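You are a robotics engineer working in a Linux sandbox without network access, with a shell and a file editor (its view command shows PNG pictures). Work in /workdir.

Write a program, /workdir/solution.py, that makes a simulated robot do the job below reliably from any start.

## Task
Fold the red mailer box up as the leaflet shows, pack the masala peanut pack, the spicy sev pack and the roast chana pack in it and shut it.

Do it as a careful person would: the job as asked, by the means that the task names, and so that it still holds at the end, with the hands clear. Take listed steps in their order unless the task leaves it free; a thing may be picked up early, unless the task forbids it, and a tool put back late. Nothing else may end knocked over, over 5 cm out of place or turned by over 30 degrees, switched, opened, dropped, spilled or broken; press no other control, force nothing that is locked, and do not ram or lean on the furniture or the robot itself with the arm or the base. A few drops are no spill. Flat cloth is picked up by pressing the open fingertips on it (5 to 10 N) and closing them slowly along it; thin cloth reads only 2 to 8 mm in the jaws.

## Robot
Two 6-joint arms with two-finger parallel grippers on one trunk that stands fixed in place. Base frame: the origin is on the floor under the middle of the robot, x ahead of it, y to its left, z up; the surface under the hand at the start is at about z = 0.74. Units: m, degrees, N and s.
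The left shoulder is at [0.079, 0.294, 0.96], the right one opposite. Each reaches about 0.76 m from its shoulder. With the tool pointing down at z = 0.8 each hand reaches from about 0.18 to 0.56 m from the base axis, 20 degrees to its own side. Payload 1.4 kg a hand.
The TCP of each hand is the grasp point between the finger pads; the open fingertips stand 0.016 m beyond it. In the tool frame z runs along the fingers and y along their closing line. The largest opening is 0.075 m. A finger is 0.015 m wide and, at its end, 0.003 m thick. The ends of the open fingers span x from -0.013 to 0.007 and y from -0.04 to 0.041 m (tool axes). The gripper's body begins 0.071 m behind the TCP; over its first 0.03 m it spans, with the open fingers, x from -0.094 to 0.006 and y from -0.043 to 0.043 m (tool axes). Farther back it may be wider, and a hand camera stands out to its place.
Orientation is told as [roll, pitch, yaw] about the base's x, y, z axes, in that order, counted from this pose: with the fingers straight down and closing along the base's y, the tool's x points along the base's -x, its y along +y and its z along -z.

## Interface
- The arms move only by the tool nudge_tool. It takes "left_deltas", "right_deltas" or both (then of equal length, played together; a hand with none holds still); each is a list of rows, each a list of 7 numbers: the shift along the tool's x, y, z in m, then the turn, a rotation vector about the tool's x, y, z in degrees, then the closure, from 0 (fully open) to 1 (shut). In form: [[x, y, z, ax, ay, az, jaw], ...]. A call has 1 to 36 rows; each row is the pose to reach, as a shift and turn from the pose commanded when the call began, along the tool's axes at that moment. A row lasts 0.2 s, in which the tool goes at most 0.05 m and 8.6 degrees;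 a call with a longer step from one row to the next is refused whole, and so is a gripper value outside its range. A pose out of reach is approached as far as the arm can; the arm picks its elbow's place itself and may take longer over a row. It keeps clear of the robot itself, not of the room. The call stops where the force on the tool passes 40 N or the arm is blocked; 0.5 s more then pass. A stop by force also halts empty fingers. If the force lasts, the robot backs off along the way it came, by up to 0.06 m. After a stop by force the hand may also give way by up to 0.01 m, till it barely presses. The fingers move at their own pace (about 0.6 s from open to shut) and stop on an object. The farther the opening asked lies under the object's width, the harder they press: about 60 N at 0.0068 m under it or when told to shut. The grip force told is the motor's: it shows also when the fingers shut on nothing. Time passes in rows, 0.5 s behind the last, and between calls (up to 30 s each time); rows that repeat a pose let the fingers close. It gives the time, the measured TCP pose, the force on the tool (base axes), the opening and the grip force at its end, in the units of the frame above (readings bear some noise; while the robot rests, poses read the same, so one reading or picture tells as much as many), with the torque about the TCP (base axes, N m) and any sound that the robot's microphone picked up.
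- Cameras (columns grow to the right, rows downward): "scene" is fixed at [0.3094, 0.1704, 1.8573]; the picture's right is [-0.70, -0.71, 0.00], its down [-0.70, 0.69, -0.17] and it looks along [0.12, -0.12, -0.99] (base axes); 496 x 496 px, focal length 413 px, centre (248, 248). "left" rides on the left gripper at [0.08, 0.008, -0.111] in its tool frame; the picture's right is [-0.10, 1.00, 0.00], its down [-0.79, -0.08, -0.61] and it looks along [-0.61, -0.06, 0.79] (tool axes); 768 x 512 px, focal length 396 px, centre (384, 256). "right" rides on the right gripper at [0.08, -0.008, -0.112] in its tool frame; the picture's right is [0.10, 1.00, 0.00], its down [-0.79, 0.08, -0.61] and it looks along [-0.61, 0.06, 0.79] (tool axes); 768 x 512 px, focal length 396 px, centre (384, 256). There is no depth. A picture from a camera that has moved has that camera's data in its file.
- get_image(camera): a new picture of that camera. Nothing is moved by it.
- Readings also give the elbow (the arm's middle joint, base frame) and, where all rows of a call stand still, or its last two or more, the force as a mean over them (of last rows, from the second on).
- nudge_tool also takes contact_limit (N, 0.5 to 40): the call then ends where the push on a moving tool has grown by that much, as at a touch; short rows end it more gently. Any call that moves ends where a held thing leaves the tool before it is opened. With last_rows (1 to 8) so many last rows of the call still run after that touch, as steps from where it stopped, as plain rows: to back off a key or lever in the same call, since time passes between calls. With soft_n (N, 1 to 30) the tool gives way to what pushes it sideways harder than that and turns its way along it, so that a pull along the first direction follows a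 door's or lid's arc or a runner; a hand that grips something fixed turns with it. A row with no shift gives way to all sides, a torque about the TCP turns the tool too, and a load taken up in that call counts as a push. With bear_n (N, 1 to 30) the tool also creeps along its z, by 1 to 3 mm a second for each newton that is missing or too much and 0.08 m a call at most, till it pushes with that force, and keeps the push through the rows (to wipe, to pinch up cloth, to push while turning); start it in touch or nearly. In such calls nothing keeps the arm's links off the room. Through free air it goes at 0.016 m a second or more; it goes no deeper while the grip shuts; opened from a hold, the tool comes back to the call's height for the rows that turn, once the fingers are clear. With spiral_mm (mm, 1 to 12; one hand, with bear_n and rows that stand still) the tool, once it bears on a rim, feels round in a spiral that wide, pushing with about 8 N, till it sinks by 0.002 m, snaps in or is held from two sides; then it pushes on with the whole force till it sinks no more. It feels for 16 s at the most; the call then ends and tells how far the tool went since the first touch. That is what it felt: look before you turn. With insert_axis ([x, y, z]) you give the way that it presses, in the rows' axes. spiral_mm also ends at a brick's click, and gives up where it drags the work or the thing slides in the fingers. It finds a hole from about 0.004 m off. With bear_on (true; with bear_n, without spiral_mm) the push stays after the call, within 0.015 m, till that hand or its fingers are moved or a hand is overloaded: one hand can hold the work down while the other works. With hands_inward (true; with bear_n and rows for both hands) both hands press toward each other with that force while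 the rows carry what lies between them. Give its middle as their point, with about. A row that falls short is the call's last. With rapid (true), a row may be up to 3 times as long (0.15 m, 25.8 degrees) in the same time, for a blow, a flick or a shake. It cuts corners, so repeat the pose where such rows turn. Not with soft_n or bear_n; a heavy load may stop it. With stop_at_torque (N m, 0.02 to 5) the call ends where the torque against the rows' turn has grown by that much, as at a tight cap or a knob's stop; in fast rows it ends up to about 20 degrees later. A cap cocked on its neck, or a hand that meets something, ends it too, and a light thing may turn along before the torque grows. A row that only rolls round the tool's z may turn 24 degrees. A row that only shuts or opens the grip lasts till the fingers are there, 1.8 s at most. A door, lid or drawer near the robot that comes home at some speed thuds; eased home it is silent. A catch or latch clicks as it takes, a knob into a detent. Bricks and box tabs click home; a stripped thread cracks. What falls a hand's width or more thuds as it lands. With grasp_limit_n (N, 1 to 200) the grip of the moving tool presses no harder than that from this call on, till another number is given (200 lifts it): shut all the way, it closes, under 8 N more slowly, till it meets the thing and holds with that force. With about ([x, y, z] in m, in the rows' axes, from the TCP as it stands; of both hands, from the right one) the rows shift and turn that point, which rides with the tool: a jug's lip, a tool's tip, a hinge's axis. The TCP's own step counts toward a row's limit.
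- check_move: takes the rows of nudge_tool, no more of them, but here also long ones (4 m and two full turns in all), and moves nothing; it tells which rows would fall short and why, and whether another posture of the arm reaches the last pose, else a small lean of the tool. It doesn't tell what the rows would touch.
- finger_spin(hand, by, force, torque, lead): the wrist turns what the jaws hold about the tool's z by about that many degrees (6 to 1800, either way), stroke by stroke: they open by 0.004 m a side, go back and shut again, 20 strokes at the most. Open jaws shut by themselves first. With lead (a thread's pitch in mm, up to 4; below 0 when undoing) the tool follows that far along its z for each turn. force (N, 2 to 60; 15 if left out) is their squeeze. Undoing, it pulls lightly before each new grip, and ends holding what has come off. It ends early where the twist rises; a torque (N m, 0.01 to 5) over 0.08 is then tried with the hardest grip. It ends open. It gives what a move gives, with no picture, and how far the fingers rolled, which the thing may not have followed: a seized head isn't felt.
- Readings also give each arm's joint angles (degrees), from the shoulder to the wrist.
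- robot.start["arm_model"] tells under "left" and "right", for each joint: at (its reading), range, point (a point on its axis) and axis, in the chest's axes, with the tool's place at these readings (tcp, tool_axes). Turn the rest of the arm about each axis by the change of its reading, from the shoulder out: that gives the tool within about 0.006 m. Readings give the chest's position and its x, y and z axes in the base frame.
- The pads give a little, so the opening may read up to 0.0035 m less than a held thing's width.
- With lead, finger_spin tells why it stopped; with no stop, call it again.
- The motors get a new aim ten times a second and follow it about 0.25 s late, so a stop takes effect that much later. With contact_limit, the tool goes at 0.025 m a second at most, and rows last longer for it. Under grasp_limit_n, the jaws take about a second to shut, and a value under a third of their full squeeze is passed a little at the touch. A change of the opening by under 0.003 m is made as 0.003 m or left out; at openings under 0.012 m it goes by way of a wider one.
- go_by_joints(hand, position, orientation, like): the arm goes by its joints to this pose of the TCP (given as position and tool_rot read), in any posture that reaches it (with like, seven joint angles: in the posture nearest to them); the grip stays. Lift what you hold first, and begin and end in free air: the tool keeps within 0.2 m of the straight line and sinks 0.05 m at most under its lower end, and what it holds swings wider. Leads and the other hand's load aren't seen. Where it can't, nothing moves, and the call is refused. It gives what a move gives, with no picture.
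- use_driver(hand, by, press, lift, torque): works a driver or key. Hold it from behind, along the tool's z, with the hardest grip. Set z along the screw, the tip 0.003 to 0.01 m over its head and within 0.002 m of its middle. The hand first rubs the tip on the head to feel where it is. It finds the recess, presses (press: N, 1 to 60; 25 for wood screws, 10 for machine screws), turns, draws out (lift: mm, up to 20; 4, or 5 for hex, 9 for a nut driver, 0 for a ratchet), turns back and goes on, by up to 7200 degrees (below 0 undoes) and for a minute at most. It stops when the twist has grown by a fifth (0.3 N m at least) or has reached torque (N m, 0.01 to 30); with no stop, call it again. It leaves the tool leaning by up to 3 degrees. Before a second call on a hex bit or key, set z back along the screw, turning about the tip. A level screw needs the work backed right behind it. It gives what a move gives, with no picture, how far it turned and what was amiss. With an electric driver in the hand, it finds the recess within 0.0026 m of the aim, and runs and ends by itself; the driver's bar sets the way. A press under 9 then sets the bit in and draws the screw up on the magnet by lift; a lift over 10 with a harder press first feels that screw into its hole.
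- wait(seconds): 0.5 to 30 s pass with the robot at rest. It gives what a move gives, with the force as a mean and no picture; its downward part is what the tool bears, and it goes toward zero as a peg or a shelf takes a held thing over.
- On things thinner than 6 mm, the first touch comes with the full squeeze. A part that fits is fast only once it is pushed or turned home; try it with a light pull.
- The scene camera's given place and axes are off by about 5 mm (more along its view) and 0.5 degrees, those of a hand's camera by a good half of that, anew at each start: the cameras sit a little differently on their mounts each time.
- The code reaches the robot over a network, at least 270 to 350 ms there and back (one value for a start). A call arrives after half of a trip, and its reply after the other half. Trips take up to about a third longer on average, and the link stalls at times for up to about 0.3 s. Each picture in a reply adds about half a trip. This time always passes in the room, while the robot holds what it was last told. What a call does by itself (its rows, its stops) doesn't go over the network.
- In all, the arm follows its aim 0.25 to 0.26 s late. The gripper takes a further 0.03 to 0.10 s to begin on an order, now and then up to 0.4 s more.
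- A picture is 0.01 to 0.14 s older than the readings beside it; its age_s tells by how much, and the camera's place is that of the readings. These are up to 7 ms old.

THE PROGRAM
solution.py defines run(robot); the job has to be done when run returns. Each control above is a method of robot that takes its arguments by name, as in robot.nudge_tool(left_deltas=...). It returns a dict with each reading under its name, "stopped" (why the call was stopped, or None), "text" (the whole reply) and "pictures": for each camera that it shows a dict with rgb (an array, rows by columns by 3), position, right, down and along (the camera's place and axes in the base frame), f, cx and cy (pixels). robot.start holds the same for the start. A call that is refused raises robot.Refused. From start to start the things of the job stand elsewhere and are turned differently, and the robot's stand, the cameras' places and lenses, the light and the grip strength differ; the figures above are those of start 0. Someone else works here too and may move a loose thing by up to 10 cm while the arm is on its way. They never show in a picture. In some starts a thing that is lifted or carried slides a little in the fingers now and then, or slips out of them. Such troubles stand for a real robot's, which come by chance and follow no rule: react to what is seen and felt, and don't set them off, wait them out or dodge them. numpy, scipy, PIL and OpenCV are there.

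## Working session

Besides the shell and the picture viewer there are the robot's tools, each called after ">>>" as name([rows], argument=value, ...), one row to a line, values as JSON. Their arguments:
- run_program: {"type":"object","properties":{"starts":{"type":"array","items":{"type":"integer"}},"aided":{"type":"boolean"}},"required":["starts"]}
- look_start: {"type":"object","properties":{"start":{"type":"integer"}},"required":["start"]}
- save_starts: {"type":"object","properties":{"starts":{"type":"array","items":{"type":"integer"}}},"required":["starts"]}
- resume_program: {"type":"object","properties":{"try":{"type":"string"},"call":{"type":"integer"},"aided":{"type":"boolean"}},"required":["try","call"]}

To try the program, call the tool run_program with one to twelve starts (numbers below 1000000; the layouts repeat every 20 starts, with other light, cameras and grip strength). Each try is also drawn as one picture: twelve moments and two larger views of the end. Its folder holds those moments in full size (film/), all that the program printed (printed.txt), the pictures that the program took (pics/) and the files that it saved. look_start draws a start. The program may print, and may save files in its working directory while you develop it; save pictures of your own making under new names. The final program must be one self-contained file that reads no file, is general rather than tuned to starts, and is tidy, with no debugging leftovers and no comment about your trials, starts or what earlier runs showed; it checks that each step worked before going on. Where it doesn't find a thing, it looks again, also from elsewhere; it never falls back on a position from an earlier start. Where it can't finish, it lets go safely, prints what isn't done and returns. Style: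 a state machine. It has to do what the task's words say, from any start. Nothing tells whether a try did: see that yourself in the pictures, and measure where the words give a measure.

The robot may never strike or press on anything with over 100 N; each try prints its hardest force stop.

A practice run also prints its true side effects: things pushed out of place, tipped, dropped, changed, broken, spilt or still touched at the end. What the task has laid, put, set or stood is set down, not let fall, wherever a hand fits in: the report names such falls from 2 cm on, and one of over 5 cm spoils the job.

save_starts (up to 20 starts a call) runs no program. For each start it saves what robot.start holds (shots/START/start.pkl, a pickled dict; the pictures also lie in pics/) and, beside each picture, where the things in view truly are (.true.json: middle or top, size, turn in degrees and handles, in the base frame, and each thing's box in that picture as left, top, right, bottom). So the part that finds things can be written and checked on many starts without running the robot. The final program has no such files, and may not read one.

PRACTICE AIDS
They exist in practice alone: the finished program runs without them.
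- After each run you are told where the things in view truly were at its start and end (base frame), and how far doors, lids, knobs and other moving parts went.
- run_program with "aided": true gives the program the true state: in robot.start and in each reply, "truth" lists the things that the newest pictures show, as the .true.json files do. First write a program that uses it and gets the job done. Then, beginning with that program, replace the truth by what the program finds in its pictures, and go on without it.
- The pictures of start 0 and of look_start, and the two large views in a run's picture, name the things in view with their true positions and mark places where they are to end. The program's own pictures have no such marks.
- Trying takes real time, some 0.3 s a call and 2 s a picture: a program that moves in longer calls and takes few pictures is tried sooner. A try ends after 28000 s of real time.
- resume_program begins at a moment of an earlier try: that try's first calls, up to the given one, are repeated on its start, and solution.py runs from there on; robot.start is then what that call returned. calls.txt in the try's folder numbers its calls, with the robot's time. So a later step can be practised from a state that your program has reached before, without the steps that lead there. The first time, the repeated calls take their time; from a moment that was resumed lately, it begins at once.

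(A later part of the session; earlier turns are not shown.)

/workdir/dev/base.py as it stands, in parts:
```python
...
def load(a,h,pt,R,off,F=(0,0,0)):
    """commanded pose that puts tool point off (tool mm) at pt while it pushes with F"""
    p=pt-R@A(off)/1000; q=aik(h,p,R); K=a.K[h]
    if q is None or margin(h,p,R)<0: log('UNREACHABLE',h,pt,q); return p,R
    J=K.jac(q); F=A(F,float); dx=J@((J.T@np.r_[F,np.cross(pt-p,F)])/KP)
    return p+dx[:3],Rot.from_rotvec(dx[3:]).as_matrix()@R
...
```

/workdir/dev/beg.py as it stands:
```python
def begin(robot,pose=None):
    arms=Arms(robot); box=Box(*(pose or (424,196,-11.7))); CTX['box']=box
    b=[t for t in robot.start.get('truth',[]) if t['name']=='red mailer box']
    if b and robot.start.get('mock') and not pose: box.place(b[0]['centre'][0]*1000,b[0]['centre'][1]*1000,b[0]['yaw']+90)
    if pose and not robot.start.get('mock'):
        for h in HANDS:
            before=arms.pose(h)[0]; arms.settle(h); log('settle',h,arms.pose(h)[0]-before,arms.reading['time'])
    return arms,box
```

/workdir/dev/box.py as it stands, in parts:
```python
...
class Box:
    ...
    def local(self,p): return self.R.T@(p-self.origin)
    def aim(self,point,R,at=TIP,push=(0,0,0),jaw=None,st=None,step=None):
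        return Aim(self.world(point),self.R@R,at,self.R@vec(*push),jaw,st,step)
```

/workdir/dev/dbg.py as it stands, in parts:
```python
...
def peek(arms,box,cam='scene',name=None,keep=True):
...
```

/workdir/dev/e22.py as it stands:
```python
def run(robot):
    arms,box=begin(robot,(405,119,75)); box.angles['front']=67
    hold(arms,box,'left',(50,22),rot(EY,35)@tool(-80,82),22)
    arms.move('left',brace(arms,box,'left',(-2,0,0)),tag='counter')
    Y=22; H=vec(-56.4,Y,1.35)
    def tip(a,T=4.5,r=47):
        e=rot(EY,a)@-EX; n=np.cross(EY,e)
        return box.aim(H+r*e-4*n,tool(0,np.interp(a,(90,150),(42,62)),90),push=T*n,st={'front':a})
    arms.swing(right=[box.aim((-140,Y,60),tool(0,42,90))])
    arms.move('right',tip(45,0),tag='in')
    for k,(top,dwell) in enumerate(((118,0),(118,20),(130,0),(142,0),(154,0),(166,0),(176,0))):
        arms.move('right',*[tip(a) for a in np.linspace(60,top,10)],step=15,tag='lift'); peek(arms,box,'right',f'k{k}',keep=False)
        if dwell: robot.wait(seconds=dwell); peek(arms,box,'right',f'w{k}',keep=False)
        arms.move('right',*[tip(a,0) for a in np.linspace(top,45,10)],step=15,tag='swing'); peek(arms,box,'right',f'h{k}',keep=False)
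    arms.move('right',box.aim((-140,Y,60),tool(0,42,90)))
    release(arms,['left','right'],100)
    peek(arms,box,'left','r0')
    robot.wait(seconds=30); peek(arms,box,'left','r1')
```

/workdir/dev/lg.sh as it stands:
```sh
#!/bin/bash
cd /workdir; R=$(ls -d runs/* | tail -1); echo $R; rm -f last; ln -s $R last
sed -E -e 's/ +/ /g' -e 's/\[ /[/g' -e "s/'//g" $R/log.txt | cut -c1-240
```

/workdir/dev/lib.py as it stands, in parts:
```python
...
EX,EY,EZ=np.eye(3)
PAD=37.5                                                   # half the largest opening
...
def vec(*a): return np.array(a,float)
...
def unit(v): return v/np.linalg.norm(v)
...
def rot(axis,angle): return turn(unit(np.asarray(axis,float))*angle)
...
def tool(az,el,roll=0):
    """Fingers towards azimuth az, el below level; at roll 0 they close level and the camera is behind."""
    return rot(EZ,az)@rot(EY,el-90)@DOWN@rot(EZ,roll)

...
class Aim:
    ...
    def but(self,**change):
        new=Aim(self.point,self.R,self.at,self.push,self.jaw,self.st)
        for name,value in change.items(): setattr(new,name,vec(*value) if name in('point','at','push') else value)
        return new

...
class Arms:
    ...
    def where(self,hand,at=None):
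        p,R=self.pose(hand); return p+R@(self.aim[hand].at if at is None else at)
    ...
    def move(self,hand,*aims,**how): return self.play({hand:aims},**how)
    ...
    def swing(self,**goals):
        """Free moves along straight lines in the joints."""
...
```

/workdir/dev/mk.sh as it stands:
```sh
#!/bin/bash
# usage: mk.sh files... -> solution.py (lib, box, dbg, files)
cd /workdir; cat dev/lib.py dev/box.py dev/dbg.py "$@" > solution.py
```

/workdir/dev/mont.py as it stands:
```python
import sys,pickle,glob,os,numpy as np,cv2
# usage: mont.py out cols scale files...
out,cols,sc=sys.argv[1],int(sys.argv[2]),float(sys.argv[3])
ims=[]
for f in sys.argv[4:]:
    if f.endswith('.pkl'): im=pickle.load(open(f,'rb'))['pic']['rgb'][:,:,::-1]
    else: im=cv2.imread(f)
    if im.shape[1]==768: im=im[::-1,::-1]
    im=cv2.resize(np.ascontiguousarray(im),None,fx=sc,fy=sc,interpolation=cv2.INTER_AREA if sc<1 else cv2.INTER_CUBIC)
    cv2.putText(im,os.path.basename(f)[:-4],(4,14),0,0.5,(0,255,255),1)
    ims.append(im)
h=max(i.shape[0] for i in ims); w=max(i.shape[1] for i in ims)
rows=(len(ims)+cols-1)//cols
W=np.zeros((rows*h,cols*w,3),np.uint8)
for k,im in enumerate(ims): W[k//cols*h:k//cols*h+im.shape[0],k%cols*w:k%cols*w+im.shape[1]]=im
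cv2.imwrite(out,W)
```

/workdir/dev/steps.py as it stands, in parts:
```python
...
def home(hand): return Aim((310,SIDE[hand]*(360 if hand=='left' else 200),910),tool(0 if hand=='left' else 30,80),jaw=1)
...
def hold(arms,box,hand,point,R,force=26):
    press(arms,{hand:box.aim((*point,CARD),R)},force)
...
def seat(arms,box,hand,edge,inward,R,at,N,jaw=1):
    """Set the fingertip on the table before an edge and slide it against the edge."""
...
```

>>> resume_program(try="038_start0", call=130, aided=true)

```text
start 0: the program ran to its end; ended at 368 s after 43 calls; force stops 0; side effects: none; picture: runs/039_start0/film.png
truly, at the start (base frame, m): red mailer box middle [0.424, 0.196, 0.741], turned -102.0 degrees; masala peanut pack middle [0.352, -0.226, 0.757], turned -77.0 degrees; red mailer box inside top [0.427, 0.195, 0.743], turned -102.0 degrees; spicy sev pack middle [0.426, -0.205, 0.757], turned -74.0 degrees; roast chana pack middle [0.499, -0.184, 0.757], turned -71.0 degrees; red mailer box front wall middle [0.337, 0.214, 0.741], turned to 0.0 degrees (shut 90.0, open 0.0); red mailer box right front ear middle [0.314, 0.101, 0.741], turned to -0.0 degrees (shut 90.0, open 0.0); red mailer box right outer wall middle [0.398, 0.072, 0.741], turned to -0.0 degrees (shut 90.0, open 0.0); red mailer box left front ear middle [0.361, 0.326, 0.741], turned to -0.0 degrees (shut 90.0, open 0.0); red mailer box right wall top middle [0.391, 0.037, 0.741], turned to 0.0 degrees (shut 90.0, open 0.0); red mailer box back wall middle [0.511, 0.178, 0.741], turned to -0.0 degrees (shut 90.0, open 0.0); red mailer box left outer wall middle [0.449, 0.319, 0.741], turned to -0.0 degrees (shut 90.0, open 0.0); red mailer box right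 back ear middle [0.486, 0.065, 0.741], turned to 0.0 degrees (shut 90.0, open 0.0); red mailer box right inner wall middle [0.384, 0.003, 0.741], turned to 0.0 degrees (shut 90.0, open 0.0); red mailer box left wall top middle [0.456, 0.354, 0.741], turned to 0.0 degrees (shut 90.0, open 0.0); red mailer box left back ear middle [0.533, 0.291, 0.741], turned to 0.0 degrees (shut 90.0, open 0.0)
truly, at the end (base frame, m): red mailer box middle [0.404, 0.118, 0.741], turned -15.0 degrees; masala peanut pack middle [0.352, -0.226, 0.757], turned -77.0 degrees; red mailer box inside top [0.405, 0.122, 0.743], turned -15.0 degrees; spicy sev pack middle [0.426, -0.205, 0.757], turned -74.0 degrees; roast chana pack middle [0.499, -0.184, 0.757], turned -71.0 degrees; red mailer box back wall middle [0.427, 0.204, 0.741], turned to -0.0 degrees (shut 90.0, open 0.0); red mailer box left back ear middle [0.316, 0.232, 0.742], turned to 0.1 degrees (shut 90.0, open 0.0); red mailer box front wall middle [0.389, 0.061, 0.774], turned to 86.1 degrees (shut 90.0, open 0.0); red mailer box left outer wall middle [0.283, 0.151, 0.742], turned to 0.0 degrees (shut 90.0, open 0.0); red mailer box lid middle [0.45, 0.289, 0.742], turned to 0.0 degrees (shut 90.0, open 0.0); red mailer box left front ear middle [0.277, 0.086, 0.772], turned to -12.8 degrees (shut 90.0, open 0.0); red mailer box left lid wing middle [0.348, 0.316, 0.742], turned to 0.1 degrees (shut 90.0, open 0.0); red mailer box right back ear middle [0.538, 0.173, 0.742], turned to 0.1 degrees (shut 90.0, open 0.0); red mailer box left wall top middle [0.248, 0.16, 0.742], turned to 0.0 degrees (shut 90.0, open 0.0); red mailer box right outer wall middle [0.526, 0.086, 0.742], turned to 0.0 degrees (shut 90.0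, open 0.0); red mailer box right front ear middle [0.498, 0.027, 0.772], turned to -12.8 degrees (shut 90.0, open 0.0)
truly, parts that move: red mailer box front wall turns from 90 (shut) to 0 (open) degrees: 0 at the start, 0 to 148 on the way, 86.1 at the end; red mailer box right front ear turns from 90 (shut) to 0 (open) degrees: -0 at the start, -30.8 to -0 on the way, -12.8 at the end; red mailer box right outer wall turns from 90 (shut) to 0 (open) degrees: -0 at the start, -0 to 0.4 on the way, 0 at the end; red mailer box left front ear turns from 90 (shut) to 0 (open) degrees: -0 at the start, -30.8 to -0 on the way, -12.8 at the end; red mailer box right wall top turns from 90 (shut) to 0 (open) degrees: 0 at the start, 0 to 0 on the way, 0 at the end; red mailer box back wall turns from 90 (shut) to 0 (open) degrees: -0 at the start, -0 to -0 on the way, -0 at the end; red mailer box left outer wall turns from 90 (shut) to 0 (open) degrees: -0 at the start, -0 to 0.4 on the way, 0 at the end; red mailer box right back ear turns from 90 (shut) to 0 (open) degrees: 0 at the start, 0 to 0.1 on the way, 0.1 at the end
```

```bash
cd /workdir; dev/lg.sh
```

```text
runs/039_start0
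settle left [0. 0. -0.2] 248.8
settle right [-0.1 0.1 -0.1] 249.9
t254 down l at[51.1 23.7 2.2] e[1.1 1.7 3.5] F[-1.1 -0.7 -2.6] w0.0
t256 press l at[53.1 25.2 -1.7] e[2. 1.5 -3.8] F[0.2 -0.1 -20.7] w0.0
t257 counter l at[50.6 25.4 -1.1] e[-0.5 1.8 -3.2] F[-1. 0. -19.9] w0.0
t259 in r at[-94. 23.4 33.7] e[-1.5 1.4 2. ] F[1. 0. -1.] w0.0
t263 lift r at[-32.6 20.5 50.8] e[5.2 -1.5 6.1] F[2.8 0.2 -2.5] w0.0
 SEE k0 {front: 118.5} ([0.405, 0.119, 0.742], 75.0, 0)
 SEE h0 {front: 68.0} ([0.405, 0.119, 0.742], 75.0, 0)
t270 lift r at[-32.6 20.2 50.6] e[5.3 -1.8 5.9] F[2.4 0.3 -2. ] w0.0
 SEE k1 {front: 118.9} ([0.405, 0.119, 0.742], 75.0, 0)
 SEE w1 {front: 119.3} ([0.405, 0.119, 0.742], 75.0, 0)
 SEE h1 {front: 70.3} ([0.405, 0.119, 0.742], 75.0, 0)
t298 lift r at[-23.6 20.3 44.7] e[5.7 -1.7 4.8] F[1.9 0.2 -2.5] w0.0
 SEE k2 {front: 129.7} ([0.405, 0.119, 0.742], 75.0, 0)
 SEE h2 {front: 73.4} ([0.405, 0.119, 0.742], 75.0, 0)
t306 lift r at[-17.6 19.4 41.9] e[4.2 -2.6 8.4] F[3.1 0.3 -5.3] w0.0
 SEE k3 {front: 136.3, fearL: -3.1, fearR: -3.1} ([0.405, 0.119, 0.741], 75.0, 0)
 SEE h3 {front: 77.2, fearL: -1.2, fearR: -1.2} ([0.405, 0.119, 0.742], 75.0, 0)
t313 lift r at[-8.5 18.1 43.9] e[7.4 -3.9 18.4] F[4.1 0.2 -8.8] w0.0
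 SEE k4 {front: 140.8, fearL: -11.9, fearR: -11.9} ([0.405, 0.119, 0.741], 75.0, 0)
 SEE h4 {front: 80.4, fearL: -1.0, fearR: -1.0} ([0.405, 0.119, 0.742], 75.0, 0)
t320 lift r at[-6.9 18.6 41.4] e[4.9 -3.4 24.8] F[5.3 0.2 -11.5] w0.0
 SEE k5 {front: 144.4, fearL: -19.2, fearR: -19.2} ([0.405, 0.119, 0.741], 75.0, 0)
 SEE h5 {front: 83.3, fearL: -6.9, fearR: -6.9} ([0.405, 0.119, 0.742], 75.0, 0)
t328 lift r at[-4.2 18.4 35.9] e[5.6 -3.6 27.3] F[5.5 0. -12.7] w0.0
 SEE k6 {front: 148.0, fearL: -30.8, fearR: -30.8} ([0.405, 0.119, 0.741], 75.0, 0)
 SEE h6 {front: 86.1, fearL: -12.8, fearR: -12.8} ([0.405, 0.119, 0.742], 75.0, 0)
t333 r at[-139. 20.6 58.6] e[1. -1.4 -1.4] F[-1.3 0.2 1. ] w0.0
t336 release l at[48.9 26.5 97. ] e[-2.1 0.9 -1.8] F[0.9 0.2 0.7] w0.0
t336 release r at[-139.6 20.7 155. ] e[-0.6 0.1 -3.6] F[-1. 0.1 1. ] w0.0
 SEE r0 {front: 86.1, fearL: -12.8, fearR: -12.8} ([0.404, 0.118, 0.741], 75.0, 0)
 SEE r1 {front: 86.1, fearL: -12.8, fearR: -12.8} ([0.404, 0.118, 0.741], 75.0, 0)
```

```bash
cd /workdir
python3 - <<'EOF'
import json,glob,numpy as np
for s in range(20):
    T={}
    for f in glob.glob(f'shots/{s}/pics/*.true.json'):
        d=json.load(open(f)); d=d if isinstance(d,list) else d.get('things',d)
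        for t in d: T[t['name']]=t
    b=T.get('red mailer box'); tr=T.get('pack tray'); p=[T[k] for k in T if k.endswith('pack')]
    c=np.mean([q['centre'] for q in p],0) if len(p)==3 else None
    if tr: c=np.array(tr['centre']); yaw=tr['yaw']+90
    else: yaw=np.mean([q['yaw'] for q in p])+90
    R=np.array([[np.cos(np.radians(yaw)),-np.sin(np.radians(yaw))],[np.sin(np.radians(yaw)),np.cos(np.radians(yaw))]])
    cs=[(c[:2]*1000+R@[x,65]).round() for x in(-125,125)]
    lf=[T[k] for k in T if 'leaf' in k]
    print(s,np.round(np.array(b['centre'][:2])*1000),round(b['yaw']+90),'tray',np.round(c[:2]*1000),round(yaw),cs,[(l['centre'],l.get('yaw'),l.get('size')) for l in lf][:1])
EOF
```

```text
0 [424. 196.] -12 tray [ 426. -205.] 16 [array([ 288., -177.]), array([ 528., -108.])] []
1 [403. 151.] -13 tray [ 436. -165.] -6 [array([318., -87.]), array([ 567., -113.])] []
2 [372. 150.] 28 tray [ 432. -159.] 15 [array([ 294., -129.]), array([536., -64.])] []
3 [425. 205.] -26 tray [ 460. -194.] 27 [array([ 319., -193.]), array([542., -79.])] []
4 [435. 221.] 34 tray [ 474. -187.] 23 [array([ 334., -176.]), array([564., -78.])] []
5 [392. 181.] 34 tray [ 407. -203.] -12 [array([ 298., -113.]), array([ 542., -165.])] []
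6 [410. 152.] -13 tray [ 453. -156.] 0 [array([328., -91.]), array([578., -91.])] []
7 [391. 178.] 18 tray [ 401. -184.] -24 [array([313., -74.]), array([ 542., -175.])] []
8 [362. 205.] 18 tray [ 433. -190.] -4 [array([ 313., -116.]), array([ 562., -134.])] []
9 [394. 195.] 13 tray [ 422. -155.] 14 [array([ 285., -122.]), array([528., -61.])] []
10 [404. 214.] -33 tray [ 407. -191.] 11 [array([ 272., -151.]), array([ 517., -103.])] []
11 [419. 224.] 26 tray [ 436. -162.] -12 [array([327., -72.]), array([ 572., -124.])] []
12 [399. 177.] 13 tray [ 403. -147.] -7 [array([287., -68.]), array([535., -98.])] []
13 [375. 120.] 4 tray [ 450. -180.] 12 [array([ 314., -142.]), array([559., -90.])] []
14 [382. 169.] -14 tray [ 417. -188.] -8 [array([ 302., -106.]), array([ 550., -141.])] []
15 [425. 201.] -28 tray [ 411. -158.] 6 [array([ 280., -106.]), array([529., -80.])] []
16 [371. 198.] -27 tray [ 437. -166.] -25 [array([351., -54.]), array([ 578., -160.])] []
17 [422. 131.] -28 tray [ 451. -193.] -6 [array([ 334., -115.]), array([ 582., -141.])] []
18 [363. 115.] 19 tray [ 438. -185.] 4 [array([ 309., -129.]), array([ 558., -111.])] []
19 [428. 128.] 0 tray [ 426. -171.] 4 [array([ 297., -115.]), array([546., -98.])] []
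```

```bash
cd /workdir; cat > dev/a1.py <<'EOF'
def heading(v): return np.degrees(np.arctan2(v[1],v[0]))
def pry(arms,box,hand,edge,inward,lead,hinge,top,N=5):
    """Lift a lying edge by friction with one finger, tuck the other under it, and raise it with that one."""
    R0=tool(heading(-inward),90); along=R0[:,1]*lead          # from the second finger to the first
    first,second=vec(5,lead*(PAD+1),16),vec(5,-lead*(PAD+1),16)
    def posed(ahead,lower,lean):
        return rot(np.cross(inward,along),ahead)@rot(np.cross(along,EZ),lower)@rot(np.cross(inward,EZ),lean)@R0
    start=edge+PAD*along
    met=seat(arms,box,hand,start,inward,posed(-12,-6,1),first,N,jaw=0)
    push=N*inward+1.5*EZ
    arms.move(hand,box.aim(met+14*EZ+inward,posed(-12,2,4),first,push),box.aim(met+32*EZ+4*inward,posed(-10,18,12),first,push),
              box.aim(met+34*EZ+4*inward,posed(0,18,28),first,push),box.aim(met+34*EZ+4*inward,posed(16,18,30),first,push),step=10,bend=6,tag='pry')
    peek(arms,box,hand,'pry',keep=False)
    foot=box.local(arms.where(hand,second))-hinge; axis=np.cross(EZ,inward)
    reach=np.linalg.norm(np.cross(axis,foot)); aims=[]
    for a in np.linspace(0,top,9):
        e=rot(axis,a)@unit(foot-axis*(foot@axis)); r=reach*(1-0.14*a/60)
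        aims.append(box.aim(hinge+axis*(foot@axis)+r*e,posed(25,18,30),second,1.5*np.cross(axis,e)-2*e))
    arms.move(hand,*aims,step=25,tag='raise'); peek(arms,box,hand,'raise',keep=False)
    arms.move(hand,*[a.but(push=(0,0,0),point=a.point+0*EZ) for a in aims[-2:1:-1]],step=30,tag='lower')
    here=arms.aim[hand]
    arms.move(hand,here.but(point=here.point-box.R@inward*45),tag='out'); peek(arms,box,hand,'out',keep=False)
def run(robot):
    arms,box=begin(robot,(403,116,75))
    arms.swing(left=[home('left').but(point=(350,400,900))])
    hold(arms,box,'right',(-10,0),tool(-25,65),22)
    pry(arms,box,'left',vec(289,0,0),-EX,1,vec(56.4,0,0),55)
EOF
dev/mk.sh dev/steps.py dev/beg.py dev/a1.py; python3 dev/dry.py 0 pry,raise
```

```text
0 pry  MARGIN(-99, 'l', None)
0 raise  MARGIN(-99, 'l', None)
0 lower  MARGIN(-99, 'l', None)
0 out  MARGIN(-99, 'l', None)
```

```bash
cd /workdir; for P in 403,116,75 415,110,90; do for L in 1 -1; do sed -e "s/(403,116,75)/($P)/" -e "s/-EX,1,/-EX,$L,/" dev/a1.py > /tmp/x.py; dev/mk.sh dev/steps.py dev/beg.py /tmp/x.py; echo $P $L; python3 dev/dry.py 0; done; done
```

```text
403,116,75 1
0 pry  MARGIN(-99, 'l', None)
0 raise  MARGIN(-99, 'l', None)
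0 lower  MARGIN(-99, 'l', None)
0 out  MARGIN(-99, 'l', None)
403,116,75 -1
415,110,90 1
0 pry  MARGIN(-9, 'l', array([-26.6,  77.6,  42.3,  93.1,  79.2,  49.1]))
0 raise  MARGIN(-21, 'l', array([-14.1,  60.5,  43.1, 108.9,  77.3,  52.1]))
0 lower  MARGIN(-21, 'l', array([-14.1,  60.5,  43.1, 108.9,  77.3,  52.1]))
0 out  MARGIN(-99, 'l', None)
415,110,90 -1
```

```bash
cd /workdir; sed -i -e "s/-EX,1,/-EX,-1,/" dev/a1.py; dev/mk.sh dev/steps.py dev/beg.py dev/a1.py; python3 dev/dry.py 0 pry,raise
```

```text
(no output)
```

>>> resume_program(try="028_start0", call=12, aided=true)

```text
start 0: the program ran to its end; ended at 56 s after 17 calls; force stops 0; side effects: gift is still touched; picture: runs/040_start0/film.png
truly, at the start (base frame, m): red mailer box middle [0.424, 0.196, 0.741], turned -102.0 degrees; masala peanut pack middle [0.352, -0.226, 0.757], turned -77.0 degrees; red mailer box inside top [0.427, 0.195, 0.743], turned -102.0 degrees; spicy sev pack middle [0.426, -0.205, 0.757], turned -74.0 degrees; roast chana pack middle [0.499, -0.184, 0.757], turned -71.0 degrees; red mailer box front wall middle [0.337, 0.214, 0.741], turned to 0.0 degrees (shut 90.0, open 0.0); red mailer box right front ear middle [0.314, 0.101, 0.741], turned to -0.0 degrees (shut 90.0, open 0.0); red mailer box right outer wall middle [0.398, 0.072, 0.741], turned to -0.0 degrees (shut 90.0, open 0.0); red mailer box left front ear middle [0.361, 0.326, 0.741], turned to -0.0 degrees (shut 90.0, open 0.0); red mailer box right wall top middle [0.391, 0.037, 0.741], turned to 0.0 degrees (shut 90.0, open 0.0); red mailer box back wall middle [0.511, 0.178, 0.741], turned to -0.0 degrees (shut 90.0, open 0.0); red mailer box left outer wall middle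 [0.449, 0.319, 0.741], turned to -0.0 degrees (shut 90.0, open 0.0); red mailer box right back ear middle [0.486, 0.065, 0.741], turned to 0.0 degrees (shut 90.0, open 0.0); red mailer box right inner wall middle [0.384, 0.003, 0.741], turned to 0.0 degrees (shut 90.0, open 0.0); red mailer box left wall top middle [0.456, 0.354, 0.741], turned to 0.0 degrees (shut 90.0, open 0.0); red mailer box left back ear middle [0.533, 0.291, 0.741], turned to 0.0 degrees (shut 90.0, open 0.0)
truly, at the end (base frame, m): red mailer box middle [0.404, 0.117, 0.741], turned -15.0 degrees; masala peanut pack middle [0.352, -0.226, 0.757], turned -77.0 degrees; red mailer box inside top [0.405, 0.121, 0.743], turned -15.0 degrees; spicy sev pack middle [0.426, -0.205, 0.757], turned -74.0 degrees; roast chana pack middle [0.499, -0.184, 0.757], turned -71.0 degrees; red mailer box front wall middle [0.381, 0.031, 0.742], turned to 0.0 degrees (shut 90.0, open 0.0); red mailer box tuck flap middle [0.471, 0.368, 0.742], turned to 1.0 degrees (shut 90.0, open 0.0); red mailer box back wall middle [0.427, 0.203, 0.742], turned to 0.1 degrees (shut 90.0, open 0.0); red mailer box left outer wall middle [0.282, 0.149, 0.742], turned to 0.0 degrees (shut 90.0, open 0.0); red mailer box left front ear middle [0.27, 0.062, 0.742], turned to 0.0 degrees (shut 90.0, open 0.0); red mailer box right outer wall middle [0.525, 0.085, 0.742], turned to 0.0 degrees (shut 90.0, open 0.0); red mailer box lid middle [0.449, 0.287, 0.742], turned to -0.1 degrees (shut 90.0, open 0.0); red mailer box right front ear middle [0.492, 0.003, 0.742], turned to 0.0 degrees (shut 90.0, open 0.0); red mailer box left back ear middle [0.315, 0.231, 0.742], turned to 0.1 degrees (shut 90.0, open 0.0); red mailer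 box left wall top middle [0.247, 0.159, 0.742], turned to 0.0 degrees (shut 90.0, open 0.0); red mailer box right back ear middle [0.537, 0.172, 0.742], turned to 0.1 degrees (shut 90.0, open 0.0)
truly, parts that move: red mailer box front wall turns from 90 (shut) to 0 (open) degrees: 0 at the start, 0 to 0 on the way, 0 at the end; red mailer box right front ear turns from 90 (shut) to 0 (open) degrees: -0 at the start, -0 to -0 on the way, 0 at the end; red mailer box right outer wall turns from 90 (shut) to 0 (open) degrees: -0 at the start, -0 to 0.1 on the way, 0 at the end; red mailer box left front ear turns from 90 (shut) to 0 (open) degrees: -0 at the start, -0 to -0 on the way, 0 at the end; red mailer box right wall top turns from 90 (shut) to 0 (open) degrees: 0 at the start, 0 to 0.1 on the way, 0.1 at the end; red mailer box back wall turns from 90 (shut) to 0 (open) degrees: -0 at the start, -0 to 0.1 on the way, 0.1 at the end; red mailer box left outer wall turns from 90 (shut) to 0 (open) degrees: -0 at the start, -0 to -0 on the way, 0 at the end; red mailer box right back ear turns from 90 (shut) to 0 (open) degrees: 0 at the start, 0 to 0.1 on the way, 0.1 at the end
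```

```bash
cd /workdir; dev/lg.sh; python3 dev/mont.py /tmp/m.png 3 0.55 last/pry_left.pkl last/raise_left.pkl last/out_left.pkl
```

```text
runs/040_start0
settle left [0.1 0.3 -0.2] 26.2
settle right [-0.4 -0.2 -0.4] 27.2
t34 down r at[-9.7 2.8 5.8] e[0.3 2.8 7.1] F[1.3 -0.9 -4. ] w0.0
t37 press r at[-14.9 3.9 1.3] e[-5.3 1.1 -4.5] F[-0.2 0.3 -21.2] w0.0
t42 touch l at[303.2 -37. -0.2] e[1.2 0.5 3.8] F[-0.3 -0.2 -2.2] w75.0
t44 seat l at[288.9 -35.5 1.1] e[-14.3 1.5 1.3] F[-3.1 0.4 -2.2] w75.0
t45 seat l at[287.6 -36.2 0.8] e[-1.3 -0.7 1. ] F[-4.7 0.2 -3.1] w74.9
t48 pry l at[254.6 -33.2 40.6] e[-29. 3. 5.8] F[0.3 0.5 0.6] w75.0
 SEE pry {tuck: 1.0} ([0.404, 0.117, 0.741], 75.0, 0)
t51 raise l at[123.3 44.6 135.5] e[-9.3 6.5 -1.8] F[-0.1 -0.2 -0.1] w75.0
 SEE raise {} ([0.404, 0.117, 0.741], 75.0, 0)
t54 lower l at[220. 39.3 59.6] e[-0.5 1.2 0.7] F[-0. -0.7 -0.4] w75.0
t55 out l at[264.4 37.2 59.4] e[-1.2 -0.9 0.5] F[0.4 0.5 0.7] w75.0
 SEE out {tuck: 1.0} ([0.404, 0.117, 0.741], 75.0, 0)
```

View /tmp/m.png

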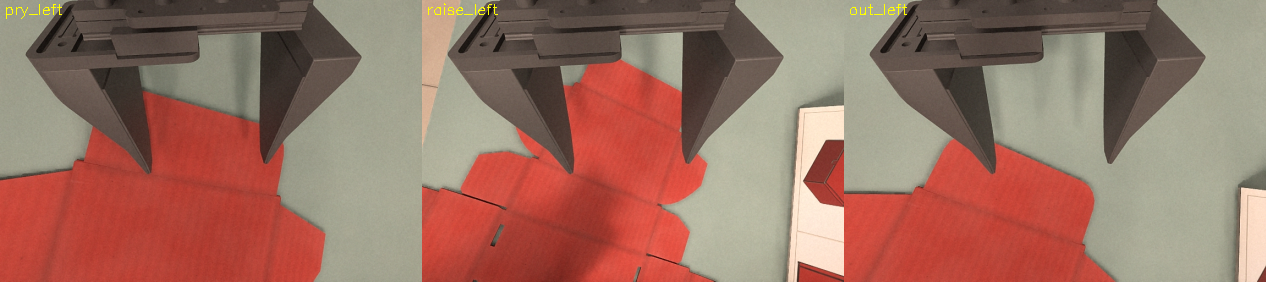

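```bash
cd /workdir; ls dev; wc -l dev/*.py
```

```text
a1.py
base.py
beg.py
box.py
crop.py
dbg.py
dry.py
e1.py
e10.py
e12.py
e13.py
e14.py
e15.py
e16.py
e17.py
e18.py
e19.py
e2.py
e20.py
e21.py
e22.py
e3.py
e4.py
e5.py
e6.py
e7.py
e8.py
e9.py
geo.py
kin.py
lg.sh
lib.py
mk.sh
mont.py
ov.py
steps.py
vis.py
   27 dev/a1.py
  109 dev/base.py
    8 dev/beg.py
   43 dev/box.py
    8 dev/crop.py
   28 dev/dbg.py
   60 dev/dry.py
   18 dev/e1.py
   23 dev/e10.py
   22 dev/e12.py
   36 dev/e13.py
   36 dev/e14.py
   32 dev/e15.py
   22 dev/e16.py
   22 dev/e17.py
   23 dev/e18.py
   22 dev/e19.py
   21 dev/e2.py
   25 dev/e20.py
   21 dev/e21.py
   18 dev/e22.py
   22 dev/e3.py
   28 dev/e4.py
   26 dev/e5.py
   16 dev/e6.py
   19 dev/e7.py
   23 dev/e8.py
   16 dev/e9.py
   92 dev/geo.py
   64 dev/kin.py
  150 dev/lib.py
   16 dev/mont.py
   25 dev/ov.py
   72 dev/steps.py
   14 dev/vis.py
 1207 total
```

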